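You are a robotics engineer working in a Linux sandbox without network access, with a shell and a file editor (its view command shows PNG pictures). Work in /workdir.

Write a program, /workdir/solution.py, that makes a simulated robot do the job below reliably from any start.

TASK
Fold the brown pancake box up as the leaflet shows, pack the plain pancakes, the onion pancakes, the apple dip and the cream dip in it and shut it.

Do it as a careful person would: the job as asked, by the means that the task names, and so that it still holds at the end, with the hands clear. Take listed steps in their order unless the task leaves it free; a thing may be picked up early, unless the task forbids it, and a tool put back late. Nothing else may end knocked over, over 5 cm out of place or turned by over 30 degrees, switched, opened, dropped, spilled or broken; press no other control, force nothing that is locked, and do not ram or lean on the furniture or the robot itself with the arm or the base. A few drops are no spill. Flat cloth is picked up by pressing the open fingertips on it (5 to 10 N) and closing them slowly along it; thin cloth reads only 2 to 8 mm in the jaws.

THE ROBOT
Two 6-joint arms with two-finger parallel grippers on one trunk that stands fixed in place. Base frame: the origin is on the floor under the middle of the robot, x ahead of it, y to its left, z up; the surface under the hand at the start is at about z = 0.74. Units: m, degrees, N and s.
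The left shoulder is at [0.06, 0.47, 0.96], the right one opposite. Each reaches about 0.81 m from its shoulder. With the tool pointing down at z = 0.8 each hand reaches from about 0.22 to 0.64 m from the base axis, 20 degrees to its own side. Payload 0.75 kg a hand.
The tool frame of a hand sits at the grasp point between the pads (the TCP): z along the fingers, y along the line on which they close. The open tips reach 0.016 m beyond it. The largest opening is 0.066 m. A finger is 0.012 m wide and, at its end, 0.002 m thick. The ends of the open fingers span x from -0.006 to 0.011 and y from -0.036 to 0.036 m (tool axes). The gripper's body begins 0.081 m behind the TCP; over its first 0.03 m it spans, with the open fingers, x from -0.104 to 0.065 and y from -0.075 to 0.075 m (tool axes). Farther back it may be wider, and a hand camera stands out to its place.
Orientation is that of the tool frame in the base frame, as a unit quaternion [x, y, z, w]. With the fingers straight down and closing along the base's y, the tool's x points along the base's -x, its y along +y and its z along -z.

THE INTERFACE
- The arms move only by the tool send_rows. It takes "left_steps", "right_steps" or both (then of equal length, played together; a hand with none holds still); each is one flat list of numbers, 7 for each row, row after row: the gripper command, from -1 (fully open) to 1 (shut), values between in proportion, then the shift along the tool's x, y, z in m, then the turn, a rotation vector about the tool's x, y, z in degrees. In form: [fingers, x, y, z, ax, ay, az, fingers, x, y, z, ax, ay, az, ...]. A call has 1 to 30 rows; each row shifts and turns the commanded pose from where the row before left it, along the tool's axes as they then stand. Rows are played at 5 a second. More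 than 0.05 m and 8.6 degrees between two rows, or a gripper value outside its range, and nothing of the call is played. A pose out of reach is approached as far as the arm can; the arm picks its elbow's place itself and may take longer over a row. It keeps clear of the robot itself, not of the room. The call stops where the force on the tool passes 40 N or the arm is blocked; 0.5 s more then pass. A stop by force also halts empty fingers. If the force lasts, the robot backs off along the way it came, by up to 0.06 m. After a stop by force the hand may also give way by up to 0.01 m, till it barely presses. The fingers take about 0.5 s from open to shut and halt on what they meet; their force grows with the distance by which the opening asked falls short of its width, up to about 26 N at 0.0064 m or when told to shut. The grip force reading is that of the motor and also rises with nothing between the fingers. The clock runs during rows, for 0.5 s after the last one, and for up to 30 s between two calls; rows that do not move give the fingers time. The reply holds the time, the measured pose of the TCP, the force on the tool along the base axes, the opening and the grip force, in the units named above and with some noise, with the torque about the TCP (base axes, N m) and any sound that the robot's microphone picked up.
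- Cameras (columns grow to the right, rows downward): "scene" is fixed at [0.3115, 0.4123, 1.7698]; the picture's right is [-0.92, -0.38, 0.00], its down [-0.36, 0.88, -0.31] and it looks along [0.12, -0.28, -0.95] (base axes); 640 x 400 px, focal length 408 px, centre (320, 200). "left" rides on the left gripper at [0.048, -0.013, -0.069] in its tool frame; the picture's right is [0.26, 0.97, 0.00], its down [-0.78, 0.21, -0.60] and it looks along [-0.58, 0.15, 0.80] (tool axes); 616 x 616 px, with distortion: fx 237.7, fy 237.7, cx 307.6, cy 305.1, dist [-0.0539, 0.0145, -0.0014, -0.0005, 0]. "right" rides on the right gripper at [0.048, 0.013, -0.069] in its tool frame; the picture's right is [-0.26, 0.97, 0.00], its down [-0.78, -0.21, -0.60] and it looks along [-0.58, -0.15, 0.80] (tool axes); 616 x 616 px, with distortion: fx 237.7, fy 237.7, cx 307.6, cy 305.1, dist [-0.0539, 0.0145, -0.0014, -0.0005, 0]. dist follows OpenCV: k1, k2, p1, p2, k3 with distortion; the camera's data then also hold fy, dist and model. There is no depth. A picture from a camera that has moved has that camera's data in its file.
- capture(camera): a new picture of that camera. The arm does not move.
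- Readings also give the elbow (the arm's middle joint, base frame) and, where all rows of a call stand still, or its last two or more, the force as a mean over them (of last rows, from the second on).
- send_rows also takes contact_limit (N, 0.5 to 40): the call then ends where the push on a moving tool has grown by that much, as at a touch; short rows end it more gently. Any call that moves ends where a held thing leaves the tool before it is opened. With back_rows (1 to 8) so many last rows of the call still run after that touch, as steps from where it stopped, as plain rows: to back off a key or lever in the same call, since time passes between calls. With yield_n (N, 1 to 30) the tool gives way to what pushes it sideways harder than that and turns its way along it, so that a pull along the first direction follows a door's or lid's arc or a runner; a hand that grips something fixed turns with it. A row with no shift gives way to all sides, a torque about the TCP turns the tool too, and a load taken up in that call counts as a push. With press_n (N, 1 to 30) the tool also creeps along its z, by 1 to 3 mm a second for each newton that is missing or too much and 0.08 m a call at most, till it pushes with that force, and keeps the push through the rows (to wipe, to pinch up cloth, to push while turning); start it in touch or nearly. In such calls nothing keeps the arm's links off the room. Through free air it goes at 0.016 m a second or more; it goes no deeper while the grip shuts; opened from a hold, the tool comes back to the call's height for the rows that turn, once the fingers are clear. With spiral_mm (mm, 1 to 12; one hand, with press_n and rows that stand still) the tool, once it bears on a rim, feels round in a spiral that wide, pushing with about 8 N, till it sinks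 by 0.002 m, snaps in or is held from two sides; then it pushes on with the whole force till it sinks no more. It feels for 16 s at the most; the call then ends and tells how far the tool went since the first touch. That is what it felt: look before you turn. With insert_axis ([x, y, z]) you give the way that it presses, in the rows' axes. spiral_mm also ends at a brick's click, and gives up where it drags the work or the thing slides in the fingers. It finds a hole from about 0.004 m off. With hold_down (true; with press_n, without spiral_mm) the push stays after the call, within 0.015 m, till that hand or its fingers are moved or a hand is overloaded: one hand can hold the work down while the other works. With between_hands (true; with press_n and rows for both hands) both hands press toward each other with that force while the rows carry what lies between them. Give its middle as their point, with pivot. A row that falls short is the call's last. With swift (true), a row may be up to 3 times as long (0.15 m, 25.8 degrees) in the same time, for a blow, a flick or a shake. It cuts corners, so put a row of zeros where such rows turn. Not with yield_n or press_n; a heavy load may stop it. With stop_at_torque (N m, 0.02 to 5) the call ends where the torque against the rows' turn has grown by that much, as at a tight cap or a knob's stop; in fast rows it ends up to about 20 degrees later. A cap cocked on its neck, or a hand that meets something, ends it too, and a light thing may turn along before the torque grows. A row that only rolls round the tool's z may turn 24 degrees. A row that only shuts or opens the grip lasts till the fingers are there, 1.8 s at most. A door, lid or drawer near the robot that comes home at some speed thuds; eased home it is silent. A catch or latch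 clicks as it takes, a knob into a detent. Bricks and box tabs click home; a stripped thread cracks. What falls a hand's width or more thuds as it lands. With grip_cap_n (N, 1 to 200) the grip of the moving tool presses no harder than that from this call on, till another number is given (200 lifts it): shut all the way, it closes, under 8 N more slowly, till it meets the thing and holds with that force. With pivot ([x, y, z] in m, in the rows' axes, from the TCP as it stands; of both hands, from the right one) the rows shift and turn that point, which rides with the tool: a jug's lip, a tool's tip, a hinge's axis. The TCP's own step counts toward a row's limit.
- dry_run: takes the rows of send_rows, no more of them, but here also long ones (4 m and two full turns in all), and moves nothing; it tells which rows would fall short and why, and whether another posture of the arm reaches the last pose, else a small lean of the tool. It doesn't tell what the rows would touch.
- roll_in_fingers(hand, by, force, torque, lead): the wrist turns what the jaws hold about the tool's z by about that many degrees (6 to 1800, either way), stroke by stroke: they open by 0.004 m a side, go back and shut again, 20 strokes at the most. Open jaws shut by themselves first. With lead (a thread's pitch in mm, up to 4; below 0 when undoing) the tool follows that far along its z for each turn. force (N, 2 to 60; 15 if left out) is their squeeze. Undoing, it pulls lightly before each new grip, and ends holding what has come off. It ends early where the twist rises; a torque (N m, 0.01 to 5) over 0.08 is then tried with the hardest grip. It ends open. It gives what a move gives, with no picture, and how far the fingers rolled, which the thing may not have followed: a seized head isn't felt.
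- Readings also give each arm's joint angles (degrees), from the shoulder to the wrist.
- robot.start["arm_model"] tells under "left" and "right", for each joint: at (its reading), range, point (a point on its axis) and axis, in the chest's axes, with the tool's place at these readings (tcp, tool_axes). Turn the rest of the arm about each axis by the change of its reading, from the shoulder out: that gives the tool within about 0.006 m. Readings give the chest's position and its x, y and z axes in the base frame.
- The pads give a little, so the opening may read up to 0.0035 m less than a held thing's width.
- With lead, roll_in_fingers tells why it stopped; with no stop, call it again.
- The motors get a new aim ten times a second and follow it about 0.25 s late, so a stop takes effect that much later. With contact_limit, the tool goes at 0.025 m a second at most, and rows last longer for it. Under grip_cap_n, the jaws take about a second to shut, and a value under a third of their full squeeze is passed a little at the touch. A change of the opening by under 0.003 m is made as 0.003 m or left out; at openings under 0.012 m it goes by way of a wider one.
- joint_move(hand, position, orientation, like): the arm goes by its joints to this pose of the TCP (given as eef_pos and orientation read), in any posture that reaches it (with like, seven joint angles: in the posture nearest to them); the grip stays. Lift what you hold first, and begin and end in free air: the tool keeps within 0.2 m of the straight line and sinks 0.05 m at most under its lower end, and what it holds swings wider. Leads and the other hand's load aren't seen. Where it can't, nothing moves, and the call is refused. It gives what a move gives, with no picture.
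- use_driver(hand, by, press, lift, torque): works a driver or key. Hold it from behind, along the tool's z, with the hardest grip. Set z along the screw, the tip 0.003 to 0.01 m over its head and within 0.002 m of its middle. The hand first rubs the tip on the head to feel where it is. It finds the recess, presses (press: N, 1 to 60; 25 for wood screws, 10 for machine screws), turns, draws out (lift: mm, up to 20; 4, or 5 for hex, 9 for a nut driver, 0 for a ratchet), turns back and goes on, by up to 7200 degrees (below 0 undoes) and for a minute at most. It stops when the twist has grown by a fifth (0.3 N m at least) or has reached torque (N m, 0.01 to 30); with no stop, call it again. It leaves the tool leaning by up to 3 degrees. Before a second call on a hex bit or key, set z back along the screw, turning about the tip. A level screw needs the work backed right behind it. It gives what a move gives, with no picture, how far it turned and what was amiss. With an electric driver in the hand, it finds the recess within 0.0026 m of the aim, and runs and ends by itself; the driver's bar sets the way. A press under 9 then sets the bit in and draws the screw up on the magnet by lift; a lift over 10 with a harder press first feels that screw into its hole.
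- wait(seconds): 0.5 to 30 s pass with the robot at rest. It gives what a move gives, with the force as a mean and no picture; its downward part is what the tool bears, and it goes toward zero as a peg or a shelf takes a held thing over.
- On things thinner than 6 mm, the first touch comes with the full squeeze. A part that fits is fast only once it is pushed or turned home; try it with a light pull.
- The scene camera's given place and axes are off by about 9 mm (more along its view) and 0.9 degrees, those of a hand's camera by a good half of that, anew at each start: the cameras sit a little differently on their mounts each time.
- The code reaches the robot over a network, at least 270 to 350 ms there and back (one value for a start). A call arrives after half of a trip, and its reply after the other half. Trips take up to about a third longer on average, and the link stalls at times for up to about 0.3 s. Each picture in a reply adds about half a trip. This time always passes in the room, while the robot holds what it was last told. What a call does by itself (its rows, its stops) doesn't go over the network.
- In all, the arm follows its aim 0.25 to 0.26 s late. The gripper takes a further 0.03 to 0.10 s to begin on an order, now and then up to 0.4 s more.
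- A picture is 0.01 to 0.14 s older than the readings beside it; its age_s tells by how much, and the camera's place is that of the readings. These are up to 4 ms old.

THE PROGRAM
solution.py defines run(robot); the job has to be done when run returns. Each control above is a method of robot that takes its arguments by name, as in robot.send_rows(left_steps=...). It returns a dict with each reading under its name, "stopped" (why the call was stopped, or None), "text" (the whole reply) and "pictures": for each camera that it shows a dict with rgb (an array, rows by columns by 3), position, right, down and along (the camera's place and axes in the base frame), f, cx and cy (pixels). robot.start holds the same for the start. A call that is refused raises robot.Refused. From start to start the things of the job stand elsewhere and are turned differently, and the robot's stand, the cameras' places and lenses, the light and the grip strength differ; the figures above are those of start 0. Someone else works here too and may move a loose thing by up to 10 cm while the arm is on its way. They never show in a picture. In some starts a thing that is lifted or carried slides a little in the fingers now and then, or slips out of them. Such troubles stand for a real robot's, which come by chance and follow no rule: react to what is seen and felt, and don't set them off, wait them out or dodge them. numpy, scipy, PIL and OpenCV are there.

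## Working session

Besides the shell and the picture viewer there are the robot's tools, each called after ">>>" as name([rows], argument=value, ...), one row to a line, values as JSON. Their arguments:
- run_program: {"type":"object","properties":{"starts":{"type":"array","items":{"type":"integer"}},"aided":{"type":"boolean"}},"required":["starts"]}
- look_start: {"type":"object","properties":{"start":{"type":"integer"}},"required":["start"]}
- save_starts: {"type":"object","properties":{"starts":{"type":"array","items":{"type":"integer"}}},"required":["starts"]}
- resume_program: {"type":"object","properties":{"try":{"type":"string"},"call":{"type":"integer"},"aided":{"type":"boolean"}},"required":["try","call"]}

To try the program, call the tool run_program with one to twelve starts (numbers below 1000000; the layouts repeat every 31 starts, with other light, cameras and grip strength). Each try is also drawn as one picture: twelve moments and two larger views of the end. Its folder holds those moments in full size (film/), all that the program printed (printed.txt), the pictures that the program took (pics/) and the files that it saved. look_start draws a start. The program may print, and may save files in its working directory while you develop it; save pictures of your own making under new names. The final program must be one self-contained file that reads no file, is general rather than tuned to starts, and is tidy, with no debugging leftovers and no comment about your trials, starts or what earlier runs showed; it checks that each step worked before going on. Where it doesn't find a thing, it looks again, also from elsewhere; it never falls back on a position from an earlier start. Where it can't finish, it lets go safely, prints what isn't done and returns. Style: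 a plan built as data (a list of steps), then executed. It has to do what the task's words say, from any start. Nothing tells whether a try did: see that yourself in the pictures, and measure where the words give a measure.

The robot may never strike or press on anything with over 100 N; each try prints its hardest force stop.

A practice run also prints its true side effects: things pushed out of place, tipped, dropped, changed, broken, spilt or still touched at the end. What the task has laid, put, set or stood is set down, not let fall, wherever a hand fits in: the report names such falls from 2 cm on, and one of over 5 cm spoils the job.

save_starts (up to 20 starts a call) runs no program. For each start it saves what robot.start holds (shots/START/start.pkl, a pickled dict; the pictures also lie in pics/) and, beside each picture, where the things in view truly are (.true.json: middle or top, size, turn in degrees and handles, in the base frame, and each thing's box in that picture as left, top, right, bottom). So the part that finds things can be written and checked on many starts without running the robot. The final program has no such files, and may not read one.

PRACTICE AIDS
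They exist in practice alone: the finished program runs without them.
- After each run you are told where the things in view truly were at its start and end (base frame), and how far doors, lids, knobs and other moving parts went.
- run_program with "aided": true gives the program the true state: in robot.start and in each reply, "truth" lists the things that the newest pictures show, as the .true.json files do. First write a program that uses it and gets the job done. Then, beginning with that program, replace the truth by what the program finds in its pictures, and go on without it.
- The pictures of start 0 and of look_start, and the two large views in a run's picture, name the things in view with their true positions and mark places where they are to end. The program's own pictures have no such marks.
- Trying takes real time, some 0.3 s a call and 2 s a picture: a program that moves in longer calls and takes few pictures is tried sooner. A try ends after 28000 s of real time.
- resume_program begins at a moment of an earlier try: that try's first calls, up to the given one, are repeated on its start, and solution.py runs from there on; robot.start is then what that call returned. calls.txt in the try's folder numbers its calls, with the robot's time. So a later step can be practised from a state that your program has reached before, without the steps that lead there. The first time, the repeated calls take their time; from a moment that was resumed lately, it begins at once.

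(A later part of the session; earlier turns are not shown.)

```bash
cd /workdir && cat src/c_box.py src/d_see.py src/d_tubs.py
```

```text
# ---------------------------------------------------------------- the box

# Box axes: x along the long side, y toward the lid, z up; mm, from the middle of the floor, on the table.
CARD = 3.0
WALL_CREASE, EAR_CREASE, SIDE_CREASE, RIM_CREASE, INNER_CREASE = 69.0, 100.0, 103.3, 166.3, 173.2
LID_CREASE, WING_CREASE, TUCK_CREASE = 131.7, 92.5, 266.3
WALL_EDGE, EAR_EDGE, INNER_EDGE, WING_EDGE, TUCK_EDGE = 131.0, 165.2, 235.0, 146.8, 324.0
SIDES = {"left": -1, "right": 1}


def both_sides(half):
    return half + [(-x, y) for x, y in reversed(half)]


def blank_panels():
    """Each panel's parent, the way from its crease to its far edge, its crease's distance and its flat outline."""
    panels = {
        "floor": (None, None, 0, both_sides([(SIDE_CREASE, -69), (SIDE_CREASE, 69)])),
        "front wall": ("floor", (0, -1), WALL_CREASE,
                       both_sides([(2, -121), (8, -124.5), (11, -131), (100, -131), (100, -69)])),
        "back wall": ("floor", (0, 1), WALL_CREASE, both_sides([(100, 69), (100, LID_CREASE)])),
        "lid": ("back wall", (0, 1), LID_CREASE, both_sides([(92.5, LID_CREASE), (92.5, TUCK_CREASE)])),
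        "tuck": ("lid", (0, 1), TUCK_CREASE,
                 both_sides([(88.3, TUCK_CREASE), (88.3, 304), (83.5, 315.5), (75, 322), (65, TUCK_EDGE)])),
    }
    ear = [(100, 71), (162, 71), (165.2, 75), (165.2, 114), (140.5, 126.6), (100, 129.7)]
    inner = [(173.2, 66), (235, 63), (235, 50), (237.7, 47), (237.7, 25), (235, 22)]
    wing = [(92.5, 133), (99, 134.8), (111, 141), (122, 150.5), (134, 167), (146.8, 190), (146.8, 241.3), (92.5, 260.5)]
    for side, s in SIDES.items():
        for name, parent, crease, outline in [
            ("front ear", "front wall", EAR_CREASE, [(x, -y) for x, y in ear]),
            ("back ear", "back wall", EAR_CREASE, ear),
            ("outer", "floor", SIDE_CREASE, [(103.3, -69), (166.3, -69), (166.3, 69), (103.3, 69)]),
            ("rim", side + " outer", RIM_CREASE, [(166.3, -66), (173.2, -66), (173.2, 66), (166.3, 66)]),
            ("inner", side + " rim", INNER_CREASE, inner + [(x, -y) for x, y in reversed(inner)]),
            ("wing", "lid", WING_CREASE, wing),
        ]:
            panels[f"{side} {name}"] = (parent, (s, 0), crease, [(s * x, y) for x, y in outline])
    return panels


PANELS = blank_panels()


class Box:
    """Where the box stands and how far each panel is folded. With mirror -1 its right end is called the left one."""

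    def __init__(self, x, y, yaw, folds=None, mirror=1):
        self.x, self.y, self.yaw, self.mirror = x, y, yaw, mirror
        self.folds = dict(folds or dict.fromkeys(PANELS, 0.0))

    def but(self, folds=(), **changes):
        return Box(**{**vars(self), **changes, "folds": {**self.folds, **dict(folds)}})

    def mirrored(self):
        other = {"left": "right", "right": "left"}
        folds = {" ".join(other.get(word, word) for word in name.split()): fold for name, fold in self.folds.items()}
        return self.but(folds, mirror=-self.mirror)

    @property
    def loose_walls(self):
        """The long walls that have been raised, so long as no end wall holds them."""
        held = any(self.folds[side + " outer"] > 80 for side in SIDES)
        return [wall for wall in ("front wall", "back wall") if self.folds[wall] > 10 and not held]

    @property
    def axes(self):
        return turn(UP, self.yaw) * [self.mirror, 1, 1]

    def at(self, x, y, z=0.0):
        return np.array([self.x, self.y, TABLE]) + self.axes @ [x, y, z] * MM

    def shifted(self, x, y):
        return self.but(x=self.at(x, y)[0], y=self.at(x, y)[1])

    def local(self, point):
        return (np.asarray(point) - self.at(0, 0)) @ self.axes / MM

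    def pointing(self, *angles, **more):
        return self.axes @ pointing(*angles, **more)

    def placing(self, name):
        """The turn and shift that take a panel's flat coordinates, in m, to the base frame."""
        parent, outward, crease, _ = PANELS[name]
        if parent is None:
            return self.axes, self.at(0, 0)
        R, t = self.placing(parent)
        hinge = np.array([*np.multiply(outward, crease), CARD / 2]) * MM
        fold = turn(np.cross([*outward, 0], UP), self.folds[name])
        return R @ fold, t + R @ (hinge - fold @ hinge)

    def on(self, name, x, y, z=CARD / 2):
        R, t = self.placing(name)
        return R @ [x, y, z] * MM + t

    def carry(self, name, pose):
        """A pose given in a panel's flat coordinates, as it lies with the panel folded."""
        R, t = self.placing(name)
        return pose.but(place=R @ pose.place + t, axes=R @ pose.axes)

    def toward(self, other, step=8.0, degrees=4.0):
        """States on the way to another, this one left out."""
        angles = [other.yaw - self.yaw] + [other.folds[name] - self.folds[name] for name in PANELS]
        n = max(1, int(np.ceil(max(np.hypot(other.x - self.x, other.y - self.y) / (step * MM),
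                                   np.abs(angles).max() / degrees))))
        return [Box(self.x + (other.x - self.x) * k, self.y + (other.y - self.y) * k, self.yaw + angles[0] * k,
                    {name: self.folds[name] + angle * k for name, angle in zip(PANELS, angles[1:])}, self.mirror)
                for k in np.arange(1, n + 1) / n]

    def outline(self, name, z=CARD / 2):
        R, t = self.placing(name)
        flat = np.array(PANELS[name][3], float)
        return np.c_[flat, np.full(len(flat), z)] * MM @ R.T + t


# ---------------------------------------------------------------- seeing

def camera_pose(picture):
    axes = orthonormal(np.column_stack([picture["right"], picture["down"], picture["along"]]))
    return np.array(picture["position"], float), axes


class View:
    """A picture with its camera; q holds the joint angles of the arm that carries it."""

    def __init__(self, picture, q=None):
        self.q = q
        self.place, self.axes = camera_pose(picture)
        self.focal = np.array([picture["f"], picture.get("fy", picture["f"])])
        self.centre = np.array([picture["cx"], picture["cy"]])
        self.lens = np.array(picture.get("dist", np.zeros(5)), float)
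        self.rgb = cv2.GaussianBlur(picture["rgb"].astype(np.float32), (0, 0), 0.7)
        self.light = self.rgb.mean(2)
        self.redness = (self.rgb[..., 0] - self.rgb[..., 1]) / (3 * self.light + 10)

    def carried(self, chain, mount):
        p, R = chain.pose(self.q)
        self.place, self.axes = p + R @ mount[0], R @ mount[1]
        return self

    @cached_property
    def kinds(self):
        """1 where the picture shows brown card, -1 where it shows the green table or the red tray, else 0."""
        pixels = self.project(np.stack(np.meshgrid(sweep(0.26, 0.6, 0.01), sweep(-0.25, 0.65, 0.01), TABLE), -1))
        red, light = self.sample(self.redness, pixels, 0), self.sample(self.light, pixels, 0)
        dark = 0.4 * np.percentile(light[light > 0], 80)
        red = self.redness - np.percentile(red[light > 1.5 * dark], 10)
        return (self.light > dark) * np.select([red < 0.06, red < 0.23, red > 0.3], [-1.0, 1.0, -1.0])

    def kind_at(self, points):
        return self.sample(self.kinds, self.project(points), 0)

    def above(self, box):
        """This camera, turned to a box and with a lens wide enough to show all of it."""
        other = copy.copy(self)
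        other.axes, other.focal = frame(box.at(0, 60) - self.place, self.axes[:, 1]), self.focal / 2.5
        return other

    def project(self, points):
        local = (np.asarray(points) - self.place) @ self.axes
        x, y = np.moveaxis(local[..., :2] / np.maximum(local[..., 2:], 1e-3), -1, 0)
        k1, k2, p1, p2, k3 = self.lens
        r2 = np.minimum(x * x + y * y, 4.0)
        radial = 1 + r2 * (k1 + r2 * (k2 + r2 * k3))
        u, v = x * radial + 2 * p1 * x * y + p2 * (r2 + 2 * x * x), y * radial + p1 * (r2 + 2 * y * y) + 2 * p2 * x * y
        return np.clip(np.stack([u, v], -1) * self.focal + self.centre, -1e5, 1e5)

    def sample(self, image, pixels, outside=np.nan):
        return map_coordinates(image, [pixels[..., 1], pixels[..., 0]], order=1, cval=outside)


def edge_samples(name, spacing=5.0):
    """Points along a panel's outline, with the outward normal at each (flat coordinates, mm)."""
    corners = np.array(PANELS[name][3], float)
    following = np.roll(corners, -1, 0)
    sense = np.sign((corners[:, 0] * following[:, 1] - corners[:, 1] * following[:, 0]).sum())
    points, normals = [], []
    for a, b in zip(corners, following):
        n = int(np.linalg.norm(b - a) / spacing)
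        for k in range(n):
            points.append([*(a + (b - a) * (k + 0.5) / n), CARD / 2])
            normals.append([*(sense * unit(b - a)[::-1] * [1, -1]), 0])
    return np.array(points), np.array(normals)


SAMPLES = {name: edge_samples(name) for name in PANELS}


def silhouette(view, box):
    """The box's outline as it should show: panel names, flat points (m), pixels and outward directions."""
    covered = np.zeros(view.light.shape, np.uint8)
    found = []
    for name, (points, normals) in SAMPLES.items():
        R, t = box.placing(name)
        world = points * MM @ R.T + t
        ahead = (world - view.place) @ view.axes[:, 2] > 0.02
        if not ahead.any():
            continue
        points, normals, world = points[ahead], normals[ahead], world[ahead]
        pixels = view.project(world)
        cv2.fillPoly(covered, [np.round(pixels).astype(np.int32)], 1)
        along = view.project(world + np.cross(UP, normals) * MM @ R.T) - pixels
        out = along[:, ::-1] * [1, -1] / (np.linalg.norm(along, axis=1, keepdims=True) + 1e-9)
        out *= np.sign(((view.project(world + normals * MM @ R.T) - pixels) * out).sum(1))[:, None]
        face = np.sign(((view.project(world + R[:, 2] * MM) - pixels) * out).sum(1))
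        flat = (points + np.outer(face, UP) * CARD / 2) * MM
        found.append((np.full(len(flat), name), flat, view.project(flat @ R.T + t), out))
    names, flat, pixels, out = (np.concatenate(part) for part in zip(*found))
    free = np.all([view.sample(covered, pixels + out * d, 1) == 0 for d in (2.5, 6)], 0)
    return names[free], flat[free], pixels[free], out[free]


class Edges:
    """Where brown card gives way to the green table, near the outline that a box should have."""

    def __init__(self, view, box, reach):
        names, flat, pixels, out = silhouette(view, box)
        offsets = np.arange(-reach - 4, reach + 4.1, 0.5)
        lines = pixels[:, None] + out[:, None] * offsets[:, None]
        red, light = view.sample(view.redness, lines), view.sample(view.light, lines, 0)
        inner, outer = (red[:, :-16] + red[:, 3:-13]) / 2, (red[:, 13:-3] + red[:, 16:]) / 2
        before, after, middle = red[:, 8:-8], red[:, 9:-7], (inner + outer) / 2
        lit = np.minimum(light[:, :-16], light[:, 16:]) > 45
        step = lit & (inner - outer > 0.06) & (inner - outer < 0.19) & (before > middle) & (after <= middle)
        distance = np.where(step, offsets[8:-8] + 0.5 * (before - middle) / np.where(step, before - after, 1), np.inf)
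        nearest = distance[np.arange(len(distance)), np.abs(distance).argmin(1)] if len(distance) else np.zeros(0)
        hit = np.isfinite(nearest)
        self.view, self.expected = view, names
        self.names, self.flat, self.out = names[hit], flat[hit], out[hit]
        self.pixels = pixels[hit] + self.out * nearest[hit, None]
        self.groups = {name: self.names == name for name in set(self.names)}

    def misfit(self, box):
        world = np.zeros_like(self.flat)
        for name, group in self.groups.items():
            R, t = box.placing(name)
            world[group] = self.flat[group] @ R.T + t
        return ((self.view.project(world) - self.pixels) * self.out).sum(1)


def fit_outline(views, model, spread, reaches):
    """Fit values, each about as large as its spread, for which model(values) gives the box that the views show."""
    spread = np.array(spread, float)
    x = np.zeros(len(spread))
    for reach in reaches:
        box = model(x * spread)
        edges = [Edges(view, box, reach) for view in views]
        width = max(reach / 6, 0.7)

        def residuals(x):
            box = model(x * spread)
            r = np.concatenate([e.misfit(box) for e in edges]) / width
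            return np.r_[0.5 * np.sign(r) * np.sqrt(np.log1p(r * r)), x]

        result = least_squares(residuals, x, method="lm", max_nfev=12 * (len(x) + 1), xtol=1e-3, ftol=1e-4)
        x = result.x
    box = model(x * spread)
    good = np.concatenate([e.names[np.abs(e.misfit(box)) < 1.5] for e in edges])
    doubt = np.sqrt(np.diag(np.linalg.inv(result.jac.T @ result.jac))) * spread
    return x * spread, doubt, good


def border(view, box, width):
    """Places that lie so many mm inside and outside of the box's outline, as a camera sees it."""
    names, flat, _, out = silhouette(view, box)
    for name in set(names):
        R, t = box.placing(name)
        flat[names == name] = flat[names == name] @ R.T + t
    across = out @ view.axes[:, :2].T * width * MM
    return flat - across, flat + across


def clash(views, box):
    """The share of the box's outline inside which the pictures show the table instead."""
    inside = np.concatenate([view.kind_at(border(view, box, 4)[0]) for view in views])
    return (inside < -0.5).sum() / max((np.abs(inside) > 0.5).sum(), 1)


def likeliest_fold(views, box, panel):
    """The fold of a panel that suits the pictures best; where they tell little, the one that it is taken to have."""
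    def score(fold):
        total = -0.1 * abs(fold - box.folds[panel])
        for view in views:
            inside, outside = map(view.kind_at, border(view, box.but({panel: fold}), 4))
            total += ((inside > 0.5) & (outside < -0.5)).sum() - (inside < -0.5).sum()
        return total

    return max([box.folds[panel], *range(0, 106, 3)], key=score)


def search(view, box, reach, swing):
    """The place, within reach mm and swing degrees of a box's, at which its outline suits a picture best."""
    for step, degrees in [(16, 6), (5, 2)]:
        inside, outside = (points[::3] - box.at(0, 0) for points in border(view.above(box), box, step * 0.6))
        offsets = sweep(-reach, reach, step) * MM
        places = box.at(0, 0) + np.stack(np.meshgrid(offsets, offsets, 0), -1).reshape(-1, 1, 3)
        best = (-np.inf, box)
        for angle in sweep(-swing, swing, degrees):
            within, without = (view.kind_at(places + points @ turn(UP, angle).T) for points in (inside, outside))
            score = (within - without).mean(1)
            if score.max() > best[0]:
                x, y, _ = places[score.argmax(), 0]
                best = (score.max(), box.but(x=x, y=y, yaw=box.yaw + angle))
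        box, reach, swing = best[1], 20, 8
    return box, best[0] / 2


def fit_box(views, box, panels):
    """The box, moved and with these panels turned to suit the pictures, and at how many points it does."""
    def model(x):
        return box.but({panel: box.folds[panel] + angle for panel, angle in zip(panels, x[3:])},
                       x=box.x + x[0] * MM, y=box.y + x[1] * MM, yaw=box.yaw + x[2])

    x, doubt, good = fit_outline(views, model, [8, 8, 4] + [8] * len(panels), (30, 20, 12, 6, 3))
    print("  fit", x[:3].round(1), doubt[:3].round(1), len(good), "clash %.2f" % clash(views, model(x)), *[f"{p} {model(x).folds[p]:.0f}+-{d:.0f}" for p, d in zip(panels, doubt[3:])])  # dev
    return model(x), len(good)


def calibrate(arm, views, box):
    """Fit the arm's joint offsets, its height and its camera's mount, and the flat blank's place, to pictures."""
    def model(x):
        arm.chain = arm.told.corrected(x[:6], UP * x[6] * MM)
        arm.mount = (arm.told_mount[0] + x[7:10] * MM, from_rotvec(x[10:13]) @ arm.told_mount[1])
        for view in views:
            view.carried(arm.chain, arm.mount)
        return box.but(x=box.x + x[13] * MM, y=box.y + x[14] * MM, yaw=box.yaw + x[15])

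    spread = [0.7, 0.7, 0.7, 3, 3, 3, 4, 4, 4, 4, 0.5, 0.5, 0.5, 20, 20, 4]
    x, doubt, good = fit_outline(views, model, spread, (40, 30, 20, 12, 6, 3, 3))
    print('calib', x, len(good))  # dev
    return model(x), len(good)




TUB_RADIUS, LABEL_RADIUS, TUB_HEIGHT = 27.8, 20.3, 26.5
RAYS = np.array([heading(azimuth)[:2] for azimuth in range(0, 360, 10)])
# How much bluer than its white label each thing's edge is, as a logarithm.
TINTS = {"plain pancakes": 0.03, "onion pancakes": -0.37, "apple dip": -0.9, "cream dip": 0.85}


def level_picture(view, middle, half):
    """The logarithm of the colours on a level square round a point, a cell for each mm."""
    offsets = np.arange(-half, half + 1) * MM
    grid = middle + np.dstack([*np.meshgrid(offsets, offsets, indexing="ij"), np.zeros((len(offsets),) * 2)])
    pixels = view.project(grid).astype(np.float32)
    return np.log(cv2.remap(view.rgb, pixels[..., 0], pixels[..., 1], cv2.INTER_LINEAR) + 8)


def on_rings(picture, cell, radii):
    """A picture's colours on circles round a cell."""
    cells = (cell + RAYS[:, None] * np.asarray(radii)[:, None]).astype(np.float32)
    return cv2.remap(picture, cells[..., 1], cells[..., 0], cv2.INTER_LINEAR).reshape(-1, 3)


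def roundness(picture, radius):
    """For each cell, how plainly an edge runs round it at this distance, from 0 to 1."""
    rows, columns = np.gradient(cv2.GaussianBlur(picture, (0, 0), 1.0), axis=(0, 1))
    score = 0
    for ray in RAYS:
        across = np.linalg.norm(rows * ray[0] + columns * ray[1], axis=2)
        along = np.linalg.norm(rows * ray[1] - columns * ray[0], axis=2)
        edge = np.maximum(across - along, 0) / (across + 0.05)
        score += cv2.warpAffine(edge, np.c_[np.eye(2), -radius * ray[::-1]], edge.shape)
    return score / len(RAYS)


def find_tubs(view, near, half):
    """The foot of each tub that stands within half mm of a point and as high as it, by name."""
    picture = level_picture(view, near + UP * TUB_HEIGHT * MM, half + 32)
    rim = roundness(picture, TUB_RADIUS)
    score = rim + 0.5 * roundness(picture, LABEL_RADIUS)
    peaks = np.argwhere((score == cv2.dilate(score, np.ones((41, 41), np.uint8))) & (score > 0.5) & (rim > 0.38))
    found = {}
    for cell in sorted(peaks, key=lambda cell: score[tuple(cell)]):
        label = np.percentile(on_rings(picture, cell, [9, 12, 15]), 70, axis=0)
        red, _, blue = np.median(on_rings(picture, cell, [24]), 0) - label
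        if label.mean() > 4.5 and abs(label[0] - label[1]) < 0.35:
            name = min(TINTS, key=lambda name: abs(TINTS[name] - blue + red))
            found[name] = near + np.r_[cell - half - 32, 0] * MM
    return found
```

```bash
cd /workdir && cat src/e_job.py src/f_fold.py
```

```text
# ---------------------------------------------------------------- finding the box

REST = {"left": Pose([0.30, 0.56, 0.96], pointing(0, 90, -90), FULL_GAP),
        "right": Pose([0.33, -0.25, 0.99], pointing(0, 90, -90), FULL_GAP)}

# Where a hand looks at the box from: shift (m), height (m), azimuth, dip and roll.
SURVEYS = {"left": [(-0.06, 0.0, 0.20, 0, 90, -90), (0.02, -0.10, 0.15, 70, 90, -90), (0.03, 0.0, 0.13, 30, 55, 90),
                    (0.10, 0.08, 0.17, -150, 90, -90), (0.02, 0.14, 0.15, -80, 90, -90), (0.0, 0.05, 0.12, -90, 50, 180),
                    (0.03, 0.0, 0.13, -80, 55, 90), (0.0, 0.04, 0.13, 150, 70, 90)],
           "right": [(0.0, -0.02, 0.20, 90, 90, -90), (0.05, -0.05, 0.16, 135, 90, -90), (0.0, 0.06, 0.22, 20, 55, 135),
                     (-0.04, -0.02, 0.15, 50, 90, -90), (0.05, 0.08, 0.12, 100, 40, 0), (0.0, 0.10, 0.15, 90, 40, 90)]}
OVERHEAD = 280  # mm: clear of the upright lid
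OVERVIEWS = [(0.01, 0.0, OVERHEAD * MM, 0, 72, -90), (0.0, 0.06, OVERHEAD * MM, -30, 80, -90)]
LID_FLAPS = {"tuck", "left wing", "right wing"}


def viewpoints(centre, looks):
    return [Pose([centre[0] + x, centre[1] + y, TABLE + height], pointing(*angles), FULL_GAP) for x, y, height, *angles in looks]


class Finder:
    """Keeps track of the box. The worker is the arm at what is called the box's left end; the other one holds it."""

    def __init__(self, robot):
        self.robot = robot
        self.left, self.right = Arm(robot, "left"), Arm(robot, "right")
        self.left.partner, self.right.partner = self.right, self.left
        self.worker, self.box, self.tubs = self.left, Box(0.38, 0.25, -90), {}
        self.calibrated, self.seen, self.held, self.carried = False, False, None, None

    @property
    def near_box(self):
        """The nearest place to the box round which the left hand can move freely."""
        return np.clip(self.box.x, 0.36, 0.42), np.clip(self.box.y, 0.14, 0.36)

    def search_scene(self):
        self.box = search(View(self.robot.capture(camera="scene")["pictures"]["scene"]), self.box, 220, 180)[0]

    def survey(self, arm, centre):
        """Look at the blank from all sides, to learn the arm's errors and the blank's place as this arm finds it."""
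        poses = viewpoints(centre, SURVEYS[arm.name])
        arm.anchor(poses[0])
        views = [arm.look_from(pose) for pose in poses]
        box, matches = calibrate(arm, views, search(views[0], self.box, 130, 48)[0])
        arm.settle(FULL_GAP, arm.aim)
        arm.travel(REST[arm.name])
        print(arm.name, "clash", np.array([clash([view], box) for view in views]), "box", box.x, box.y, box.yaw)  # dev
        require(matches > 500 and max(clash([view], box) for view in views) < 0.15, "the flat box does not show clearly")
        return box

    def find_box(self):
        """Find the flat blank and make both arms agree on its place."""
        self.search_scene()
        self.box = self.survey(self.left, self.near_box)
        seen = self.survey(self.right, (0.36, 0.0))
        twist = self.box.yaw - seen.yaw
        foot = self.right.chain.points[0]
        shift = self.box.at(0, 0) - foot - turn(UP, twist) @ (seen.at(0, 0) - foot)
        print("twist", twist, "shift", shift * 1e3)  # dev
        require(abs(twist) < 3 and np.linalg.norm(shift) < 20 * MM, "the two hands find the box in different places")
        self.right.chain = self.right.chain.corrected(np.eye(6)[0] * twist * self.right.chain.axes[0, 2], shift)
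        self.right.settle(FULL_GAP, self.right.aim)
        self.calibrated = True

    def locate(self, views, *panels):
        """Fit where the box stands and how far these panels are folded; tell whether the pictures bear that out."""
        free = list(dict.fromkeys([*panels, *self.box.loose_walls]))
        box, matches = fit_box(views, self.box, free)
        for panel in panels:
            fold = likeliest_fold(views, box, panel)
            if abs(fold - box.folds[panel]) > 12:
                print("scan", panel, fold)  # dev
                box, matches = fit_box(views, box.but({panel: fold}), free)
        if matches < 30 or clash(views, box) > 0.25:
            return False
        self.box = box
        return True

    def end_views(self):
        return [self.left.look_from(Pose(self.box.at(*place), self.box.pointing(0, dip, 90), FULL_GAP))
                for place, dip in [((-150, -10, 140), 65), ((-200, -20, 120), 48)]]

    def overviews(self):
        self.left.travel(self.left.goal.aloft(OVERHEAD))
        views = [self.left.look_from(pose) for pose in viewpoints(self.near_box, OVERVIEWS)]
        self.left.travel(REST["left"].aloft(OVERHEAD), REST["left"])
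        return views

    def look_down(self, *panels):
        """Seek the box in pictures from above; tell whether it shows in them."""
        views = self.overviews()
        self.box = search(views[0], self.box, 130, 48)[0]
        return self.locate(views, *panels)

    def inspect(self, *panels):
        """Find the box and these folds anew: from its left end where that will do, else from above, else from afar."""
        end_on = self.box.folds["back wall"] > 30 and self.box.axes[1, 0] < -0.95 and not LID_FLAPS & set(panels)
        if not (end_on and self.locate(self.end_views(), *panels) or self.look_down(*panels)):
            self.search_scene()
            require(self.look_down(*panels), "the box is not to be found")
        self.seen = True
        say("looked")
# ---------------------------------------------------------------- folding

BENCH = Box(0.428, 0.30, -82)  # where the first end of the box is folded
TURNED = Box(0.41, 0.195, 98, mirror=-1)  # and where the second
SPRUNG_SIDE = {"left outer": 50, "left rim": 42, "left inner": 33}  # an end wall that is creased but not yet locked
PAD = np.array([2.5, 0.0, 6.0]) * MM

# Ways to hold the box down: place, hand's angles, gap, which edge of the fingertips bears, and force.
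HOLDS = {"flap": ((210, -24, CARD), (165, 53, 90), 60, (5, 0), 16),
         "wall": ((86, -16, 63), (178, 35, 90), 60, (5, 0), 28),
         "rim": ((101.5, -15, 66), (178, 45, 0), 0, (0, 2), 24)}


def sprung(angle):
    """Where a crease comes to rest after it has been bent so far."""
    return 0.572 * max(angle - 12.6, 0)


def flat(x, y, z=0.0):
    return np.array([x, y, z]) * MM


def prying(box, panel, edge, slope, azimuth, dip, gap, depth=13):
    """The lower finger under a panel: its pad at the panel's edge, or its tip on the face once that is steeper."""
    inset = depth * (slope > dip)
    spot = np.array(edge) - np.multiply(PANELS[panel][1], inset)
    return Pose(box.on(panel, *spot, 0), box.pointing(azimuth, dip), gap, fingertip(-1, gap) - flat(0, 0, depth - inset))


class Folder(Finder):
    def steer(self, way, **options):
        """Lead the working hand through pairs of the box's state and the hand's pose."""
        self.worker.move(*[pose for _, pose in way], **options)
        self.box = way[-1][0]

    def lead(self, panel, grasp, *states, lift=0):
        """Take the box through these states by a panel that the left hand holds."""
        way = [(self.box, None)]
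        for state in states:
            way += [(box, box.carry(panel, grasp).but(shift=UP * lift * MM)) for box in way[-1][0].toward(state)]
        self.steer(way[1:])
        require(self.left.opening > 0.8, f"the {panel} slipped from the fingers")

    def approach(self, pose, run_up, ahead=0):
        """Bring the left hand to a pose from above the walls, the last part along its fingers."""
        above = pose.backed(run_up).aloft()
        self.worker.travel(above.but(shift=self.box.axes @ flat(0, -ahead)))
        self.worker.move(above, pose.backed(run_up), pose, step=14)

    def retreat(self, run_up):
        back = self.worker.goal.backed(run_up)
        self.worker.move(back, back.aloft(), step=16)

    def pinch_up(self, panel, edge, azimuth, side, gap, force, angle=52):
        """Raise a flat flap between one fingertip at its edge and one pressed down at its crease."""
        arm, inward, shove = self.left, heading(azimuth), 3
        level = np.degrees((CARD - 0.3) / gap)

        def grasp(depth, height, tilt, push=0):
            axes = turn(np.cross(inward, UP), tilt) @ frame(-UP, inward * side)
            return Pose(flat(*edge, height) + inward * depth * MM, axes, gap, fingertip(-side, gap), -UP * push)

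        def pose(*values):
            return self.box.carry("floor", grasp(*values))

        require(self.locate([arm.look_from(pose(-8, 50, 8))]), "the box has been moved")
        arm.move(pose(-8, 3, 8), step=10)
        arm.move(pose(-6, 0, 8), pose(shove, 0, 8), pose(shove, 0, level), pose(shove, 0, level, 1.7 * force),
                 step=2.5, rest=1)
        arm.grip(0, rows=5, cap=force)
        self.box = self.box.shifted(*inward[:2] * shove)
        say("pinched")
        shut = grasp(0, 0, level, 1.7 * force).but(gap=0)
        self.lead(panel, shut, self.box.but({panel: angle}))
        say("raised")
        require(arm.opening > gap - 15, f"the {panel} slipped from the fingers")
        self.lead(panel, shut, self.box.but({panel: sprung(angle) + 4}))
        self.box = self.box.but({panel: sprung(angle)})
        say("eased")
        arm.play([(arm.goal.but(gap=FULL_GAP, push=-UP * 5), arm.q_goal)] * 3, grip_cap_n=200)
        arm.move(arm.goal.backed(20).but(shift=UP * 0.005), arm.goal.backed(20).but(shift=UP * 0.06), step=12)
        say("off")

    def raise_back_wall(self):
        """Take the box by its raised back ear, draw it to the bench and stand the back wall up with it."""
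        arm, ear = self.left, "left back ear"
        slant = np.clip(self.box.yaw + 125, 0, 40)

        def grasp(slant, gap=0):
            return Pose(flat(-136, 106, CARD / 2), pointing(-slant, 0), gap, PAD)

        around = self.box.but({ear: 42}).carry(ear, grasp(slant, 44))
        run_up = -unit(around.axes[:, 2] * [1, 1, 0]) * 0.05
        require(self.locate([arm.look_from(around.but(shift=run_up + UP * 0.06))]), "the box has been moved")
        self.box = self.box.but({ear: 42})
        around = self.box.carry(ear, grasp(slant, 44))
        arm.move(around.but(shift=run_up + UP * 0.004), around, step=10)
        say("around")
        arm.grip(0, rows=4)
        say("gripped")
        require(arm.opening > 0.8, f"the {ear} was missed")
        far = max(self.box.outline(name)[:, 0].max() for name in PANELS)
        turned = self.box.but({ear: 42}, y=BENCH.y, yaw=BENCH.yaw)
        turned.x = min(0.40, turned.x + far - turned.outline("tuck")[:, 0].max())
        self.lead(ear, grasp(slant), turned, lift=2)
        if slant < 40:
            arm.grip(12)
            arm.move(turned.carry(ear, grasp(40, 12)))
            arm.grip(0)
        say("turned")
        for wall, angle in [(10, 40), (25, 27), (45, 7), (62, 0)]:
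            self.lead(ear, grasp(40), turned.but({"back wall": wall, ear: angle}), lift=4)
            say(f"{wall} {angle}")
        self.lead(ear, grasp(40), self.box.but(x=BENCH.x), lift=4)
        self.hold("flap")
        self.lead(ear, grasp(40), *[self.box.but({"back wall": w, ear: e}) for w, e in [(110, 0), (132, -7), (110, 0), (70, 4)]], lift=2)
        say("eased")
        self.box = self.box.but({"back wall": 56, ear: 5})
        arm.grip(30)
        back = arm.goal.backed(60)
        arm.move(back, back.but(shift=self.box.axes @ flat(0, -100)).aloft())
        say("released")

    def hold(self, where):
        """Press the right end of the box down with the other hand."""
        arm = self.worker.partner
        place, angles, gap, inset, force = HOLDS[where]
        pose = Pose(self.box.at(*place), self.box.pointing(*angles), gap, TIP - flat(*inset))
        arm.travel(pose.backed(70).but(shift=UP * 0.03))
        arm.move(pose.but(shift=UP * 0.008))
        self.held = where
        arm.move(pose, pose.but(push=-UP * force), step=2.5, rest=1)
        say("hold", arm)

    def unhold(self):
        arm = self.worker.partner
        pose = arm.goal.but(push=(0, 0, 0))
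        arm.move(pose, pose.but(shift=UP * 0.02), step=7)
        arm.move(pose.backed(70).but(shift=UP * 0.03))
        self.held = None
        if arm is self.right:
            arm.travel(REST["right"])

    def stroke(self, panel, pose_at, *folds, step=4):
        """Push a panel through these folds; pose_at gives the hand's pose for each state of the box."""
        boxes = [self.box.but({panel: fold}) for a, b in zip(folds, folds[1:]) for fold in sweep(a, b, step)]
        self.steer([(box, pose_at(box)) for box in boxes])

    def behind_wall(self, wall):
        """Where the fingertip has to be to push a long wall inward, for each state of the box."""
        def front(box):
            fold = box.folds[wall]
            return prying(box, wall, (55, -WALL_EDGE), fold, 90, ramp(fold, [30, 60, 90, 130], [76, 80, 85, 72]), 44,
                          ramp(fold, [120, 140], [13, 9]))

        def back(box):
            fold = box.folds[wall]
            axes = box.pointing(ramp(fold, [45, 70, 95, 122], [4, -12, -12, -25]), ramp(fold, [95, 122, 134], [25, 55, 68]))
            spot = ramp(fold, [120, 134], [-135, -78]), ramp(fold, [120, 134], [212, 123])
            return Pose(box.on(wall, *spot, ramp(fold, [95, 122], [-9, -3])), axes, 0)

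        return {"front wall": front, "back wall": back}[wall]

    def push_wall(self, wall, end):
        """Push a long wall over to an angle and let it come back gently. Far over, its ears bear on the floor and resist."""
        pose_at, start = self.behind_wall(wall), np.clip(self.box.folds[wall] - 10, 14, 70)
        if wall == "front wall":
            self.approach(pose_at(self.box.but({wall: start})).but(shift=self.box.axes @ flat(0, -8)), 0)
        else:
            self.approach(pose_at(self.box.but({wall: start})), 110)
        say("behind")
        self.stroke(wall, pose_at, start, min(end, 142), step=3)
        if end > 142:
            say("over")
            push = -UP - 0.22 * self.box.axes[:, 1] * PANELS[wall][1][1]
            self.left.move(*[pose_at(self.box.but({wall: fold})).but(push=push * force) for fold, force in [(145, 22), (end, 25)]],
                           step=1, rest=3)
            self.box = self.box.but({f"{side} {wall.split()[0]} ear": -2 * (end - 143) for side in SIDES})
        say("bent")
        self.stroke(wall, pose_at, min(end, 142), min(end, 98))
        self.stroke(wall, pose_at, min(end, 98), 76, step=2)
        say("eased")
        self.box = self.box.but({wall: 87})
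        self.retreat(30 if wall == "front wall" else 110)
        if wall == "front wall":
            self.left.move(self.left.goal.but(shift=self.box.axes @ flat(-150, 0)), step=30)

    def crease_wall(self, wall):
        """Bend a long wall over, further each time, till it stays upright."""
        end = 156
        for _ in range(3):
            self.push_wall(wall, end)
            self.inspect(wall, f"left {wall.split()[0]} ear")
            if self.box.folds[wall] > 87:
                return
            end = min(end + (91 - self.box.folds[wall]) / 0.8, 163)

    def stand_walls(self):
        """Push the long walls upright again where they lean out, or their ears would stand too high."""
        ends = {"front wall": 94, "back wall": 90}
        for _ in range(3):
            leaning = [wall for wall in ends if self.box.folds[wall] < 86.5]
            for wall in leaning:
                self.push_wall(wall, ends[wall])
                ends[wall] += 3
            if leaning:
                self.inspect(*ends)

    def swing_ear(self, end, most=160):
        ear, s = f"left {end} ear", {"front": -1, "back": 1}[end]

        def pose_at(box):
            fold = box.folds[ear]
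            if end == "front":
                axes = box.pointing(ramp(fold, [-45, 0, 150], [5, -5, -22]), ramp(fold, [0, 150], [62, 56]),
                                    ramp(fold, [-30, 80], [80, 0]))
            else:
                axes = box.pointing(ramp(fold, [-50, -20, 0, 130, 160], [-2, -10, -10, 10, 20]), ramp(fold, [0, 90], [43, 52]),
                                    lean=ramp(fold, [0, 90], [0, 20]))
            spot = ramp(fold, [-45, 0], [-138, -150]), s * ramp(fold, [-45, -10], [104, 85])
            return Pose(box.on(ear, *spot, -ramp(fold, [0, 50], [12, 4])), axes, 0)

        start = min(self.box.folds[ear], 0) - 20
        self.approach(pose_at(self.box.but({ear: start})), 70, 80 * (end == 'back'))
        say("behind")
        self.stroke(ear, pose_at, start, most, step=5)
        self.left.grip(0)
        say("swung")
        self.stroke(ear, pose_at, most, 75, step=4)
        say("eased")
        self.box = self.box.but({ear: 91})
        self.retreat(70)

    def square_ear(self, end):
        """Nip an ear for a moment where it has to stand."""
        y, lean = {"front": (-20, 4), "back": (19, 14)}[end]
        pose = Pose(self.box.at(-100.5, y, 30), self.box.pointing(0, 90, 0, lean), 40)
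        self.left.travel(pose.backed(60))
        self.left.move(pose, step=12, rest=1)
        self.left.grip(0, rows=4)
        say("nipped")
        nipped = self.left.opening
        self.left.grip(24)
        self.left.move(self.left.goal.backed(60), step=12)
        self.left.move(self.left.goal.but(shift=self.box.axes @ flat(-60, -30, 20)))
        require(nipped > 0.8, f"the {end} ear does not stand in its place")

    def fork(self, x, z, dip, gap=0):
        """The fingers one over the other across the left end of the box, with the upper one's tip at x, z."""
        mirror = self.box.mirror
        return Pose(self.box.at(x, -20, z), self.box.pointing(0, dip, 90 + 90 * mirror, 10), gap, fingertip(-mirror, gap))

    def raise_side(self):
        """Raise the outer wall, lay the inner wall over it and press the crease between them."""
        arm, fork = self.left, self.fork
        self.approach(fork(-245, 10, 42), 30)
        arm.move(fork(-224, 13, 42), step=6)
        arc = [(angle, ramp(angle, [6, 15, 30], [121, 114, 106])) for angle in sweep(6, 94, 4)]
        arm.move(*[fork(-SIDE_CREASE - r * cos(a), CARD / 2 + r * sin(a), ramp(a, [50, 94], [42, 34])) for a, r in arc])
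        say("raised")
        arm.move(fork(-83, 100, 28), fork(-69, 93, 20), fork(-64, 83, 16), fork(-63, 77, 16), step=3, rest=1)
        say("over")
        arm.move(*[fork(x, z, 16).but(push=-UP * force) for x, z, force in [(-62, 75, 8), (-61, 74, 14), (-60, 72, 20)]],
                 step=1, rest=2)
        say("ironed")
        arm.move(fork(-59, 76, 16), fork(-75, 90, 16), fork(-120, 100, 20), step=5)
        say("off")
        self.box = self.box.but(SPRUNG_SIDE)

    def straddle(self, x, z, dip):
        """The fork opened so far that its lower finger lies on the outer wall."""
        gap = (x + 105.3) / sin(dip) if dip < 90 else (x + 105.3) * sin(dip) + (z - 65) * cos(dip)
        return self.fork(x, z, dip, min(gap, FULL_GAP))

    def roll_side(self):
        """Roll the inner wall down into the box with one finger while the other holds the outer wall up."""
        arm, fork = self.left, self.fork
        arm.clicks = 0
        arm.move(fork(-150, 115, 28, FULL_GAP), step=10)
        arm.move(fork(-112, 95, 30, FULL_GAP), fork(-87, 96, 35, FULL_GAP), fork(-66, 88, 45, 63), step=6)
        arm.move(*[self.straddle(*p) for p in [(-57, 75, 58), (-53, 60, 74), (-57, 43, 90), (-66, 29, 101)]], step=4)
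        say("rolled")
        arm.move(self.straddle(-77, 19, 108), step=4)
        say("low")
        arm.move(self.straddle(-95, 25, 108), step=3)
        say("closed")
        arm.grip(0)
        say("squeezed")
        arm.grip(0, cap=2)
        arm.move(fork(-106.5, 24, 100), fork(-100, 22, 90), fork(-100, 17, 90), step=2, rest=2)
        say("seated")
        arm.grip(40)
        self.retreat(60)
        say("off")

    def press_side(self):
        """Press the wall's rim down so that the tabs click into the floor."""
        arm = self.left
        pose = Pose(self.box.at(-98, -15, 64), self.box.pointing(0, 90, -90), 44)
        arm.travel(pose.backed(50))
        arm.move(pose.backed(6), step=10)
        for force in (28, 32):
            arm.move(pose, pose.but(push=-UP * force), step=2, rest=2)
            say("pressed")
            arm.move(pose, step=10)
            if arm.clicks:
                break
        arm.move(pose.backed(50), step=10)
        arm.move(pose.backed(60).but(shift=self.box.axes @ flat(-120, -40)))
        require(arm.clicks, "the tabs did not click")
        self.box = self.box.but({"front wall": 89.6, "back wall": 89.6, "left front ear": 90, "left back ear": 90,
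                                 "left outer": 90, "left rim": 90, "left inner": 90})

    def carry_box(self, x, y, angle):
        """Take the box by its left wall and put it down elsewhere, turned clockwise by an angle."""
        arm = self.left
        grasp = Pose(flat(-100, -20, 36), pointing(0, 90, 90 + 90 * self.box.mirror, 10), 0)
        around = self.box.carry("floor", grasp.but(gap=34))
        arm.travel(around.backed(60))
        arm.move(around, step=12)
        arm.grip(0)
        say("gripped")
        require(arm.opening > 4, "the end wall was missed")
        arm.move(arm.goal.but(shift=UP * 0.006))
        self.lead("floor", grasp, self.box.but(x=x, y=y, yaw=self.box.yaw - angle), lift=6)
        say("carried")
        arm.move(self.box.carry("floor", grasp), step=3, rest=1)
        arm.grip(30)
        arm.move(arm.goal.backed(60), step=12)
        say("down")

    def move_box(self, onto):
        """Put the box in a place, unless it stands there. Turned round, its other end is called the left one."""
        angle = (self.box.yaw - onto.yaw + 90) % 360 - 90
        astray = abs(angle) > 6 or np.hypot(self.box.x - onto.x, self.box.y - onto.y) > 20 * MM
        if astray:
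            self.carry_box(onto.x, onto.y, angle)
        if self.box.mirror != onto.mirror:
            self.box = self.box.mirrored()
        if astray:
            self.left.move(self.left.goal.but(shift=self.box.axes @ flat(-80, -75, 60)))
            self.inspect(*[ear for ear in ("left back ear", "left front ear") if self.box.folds[ear] < 45])
```

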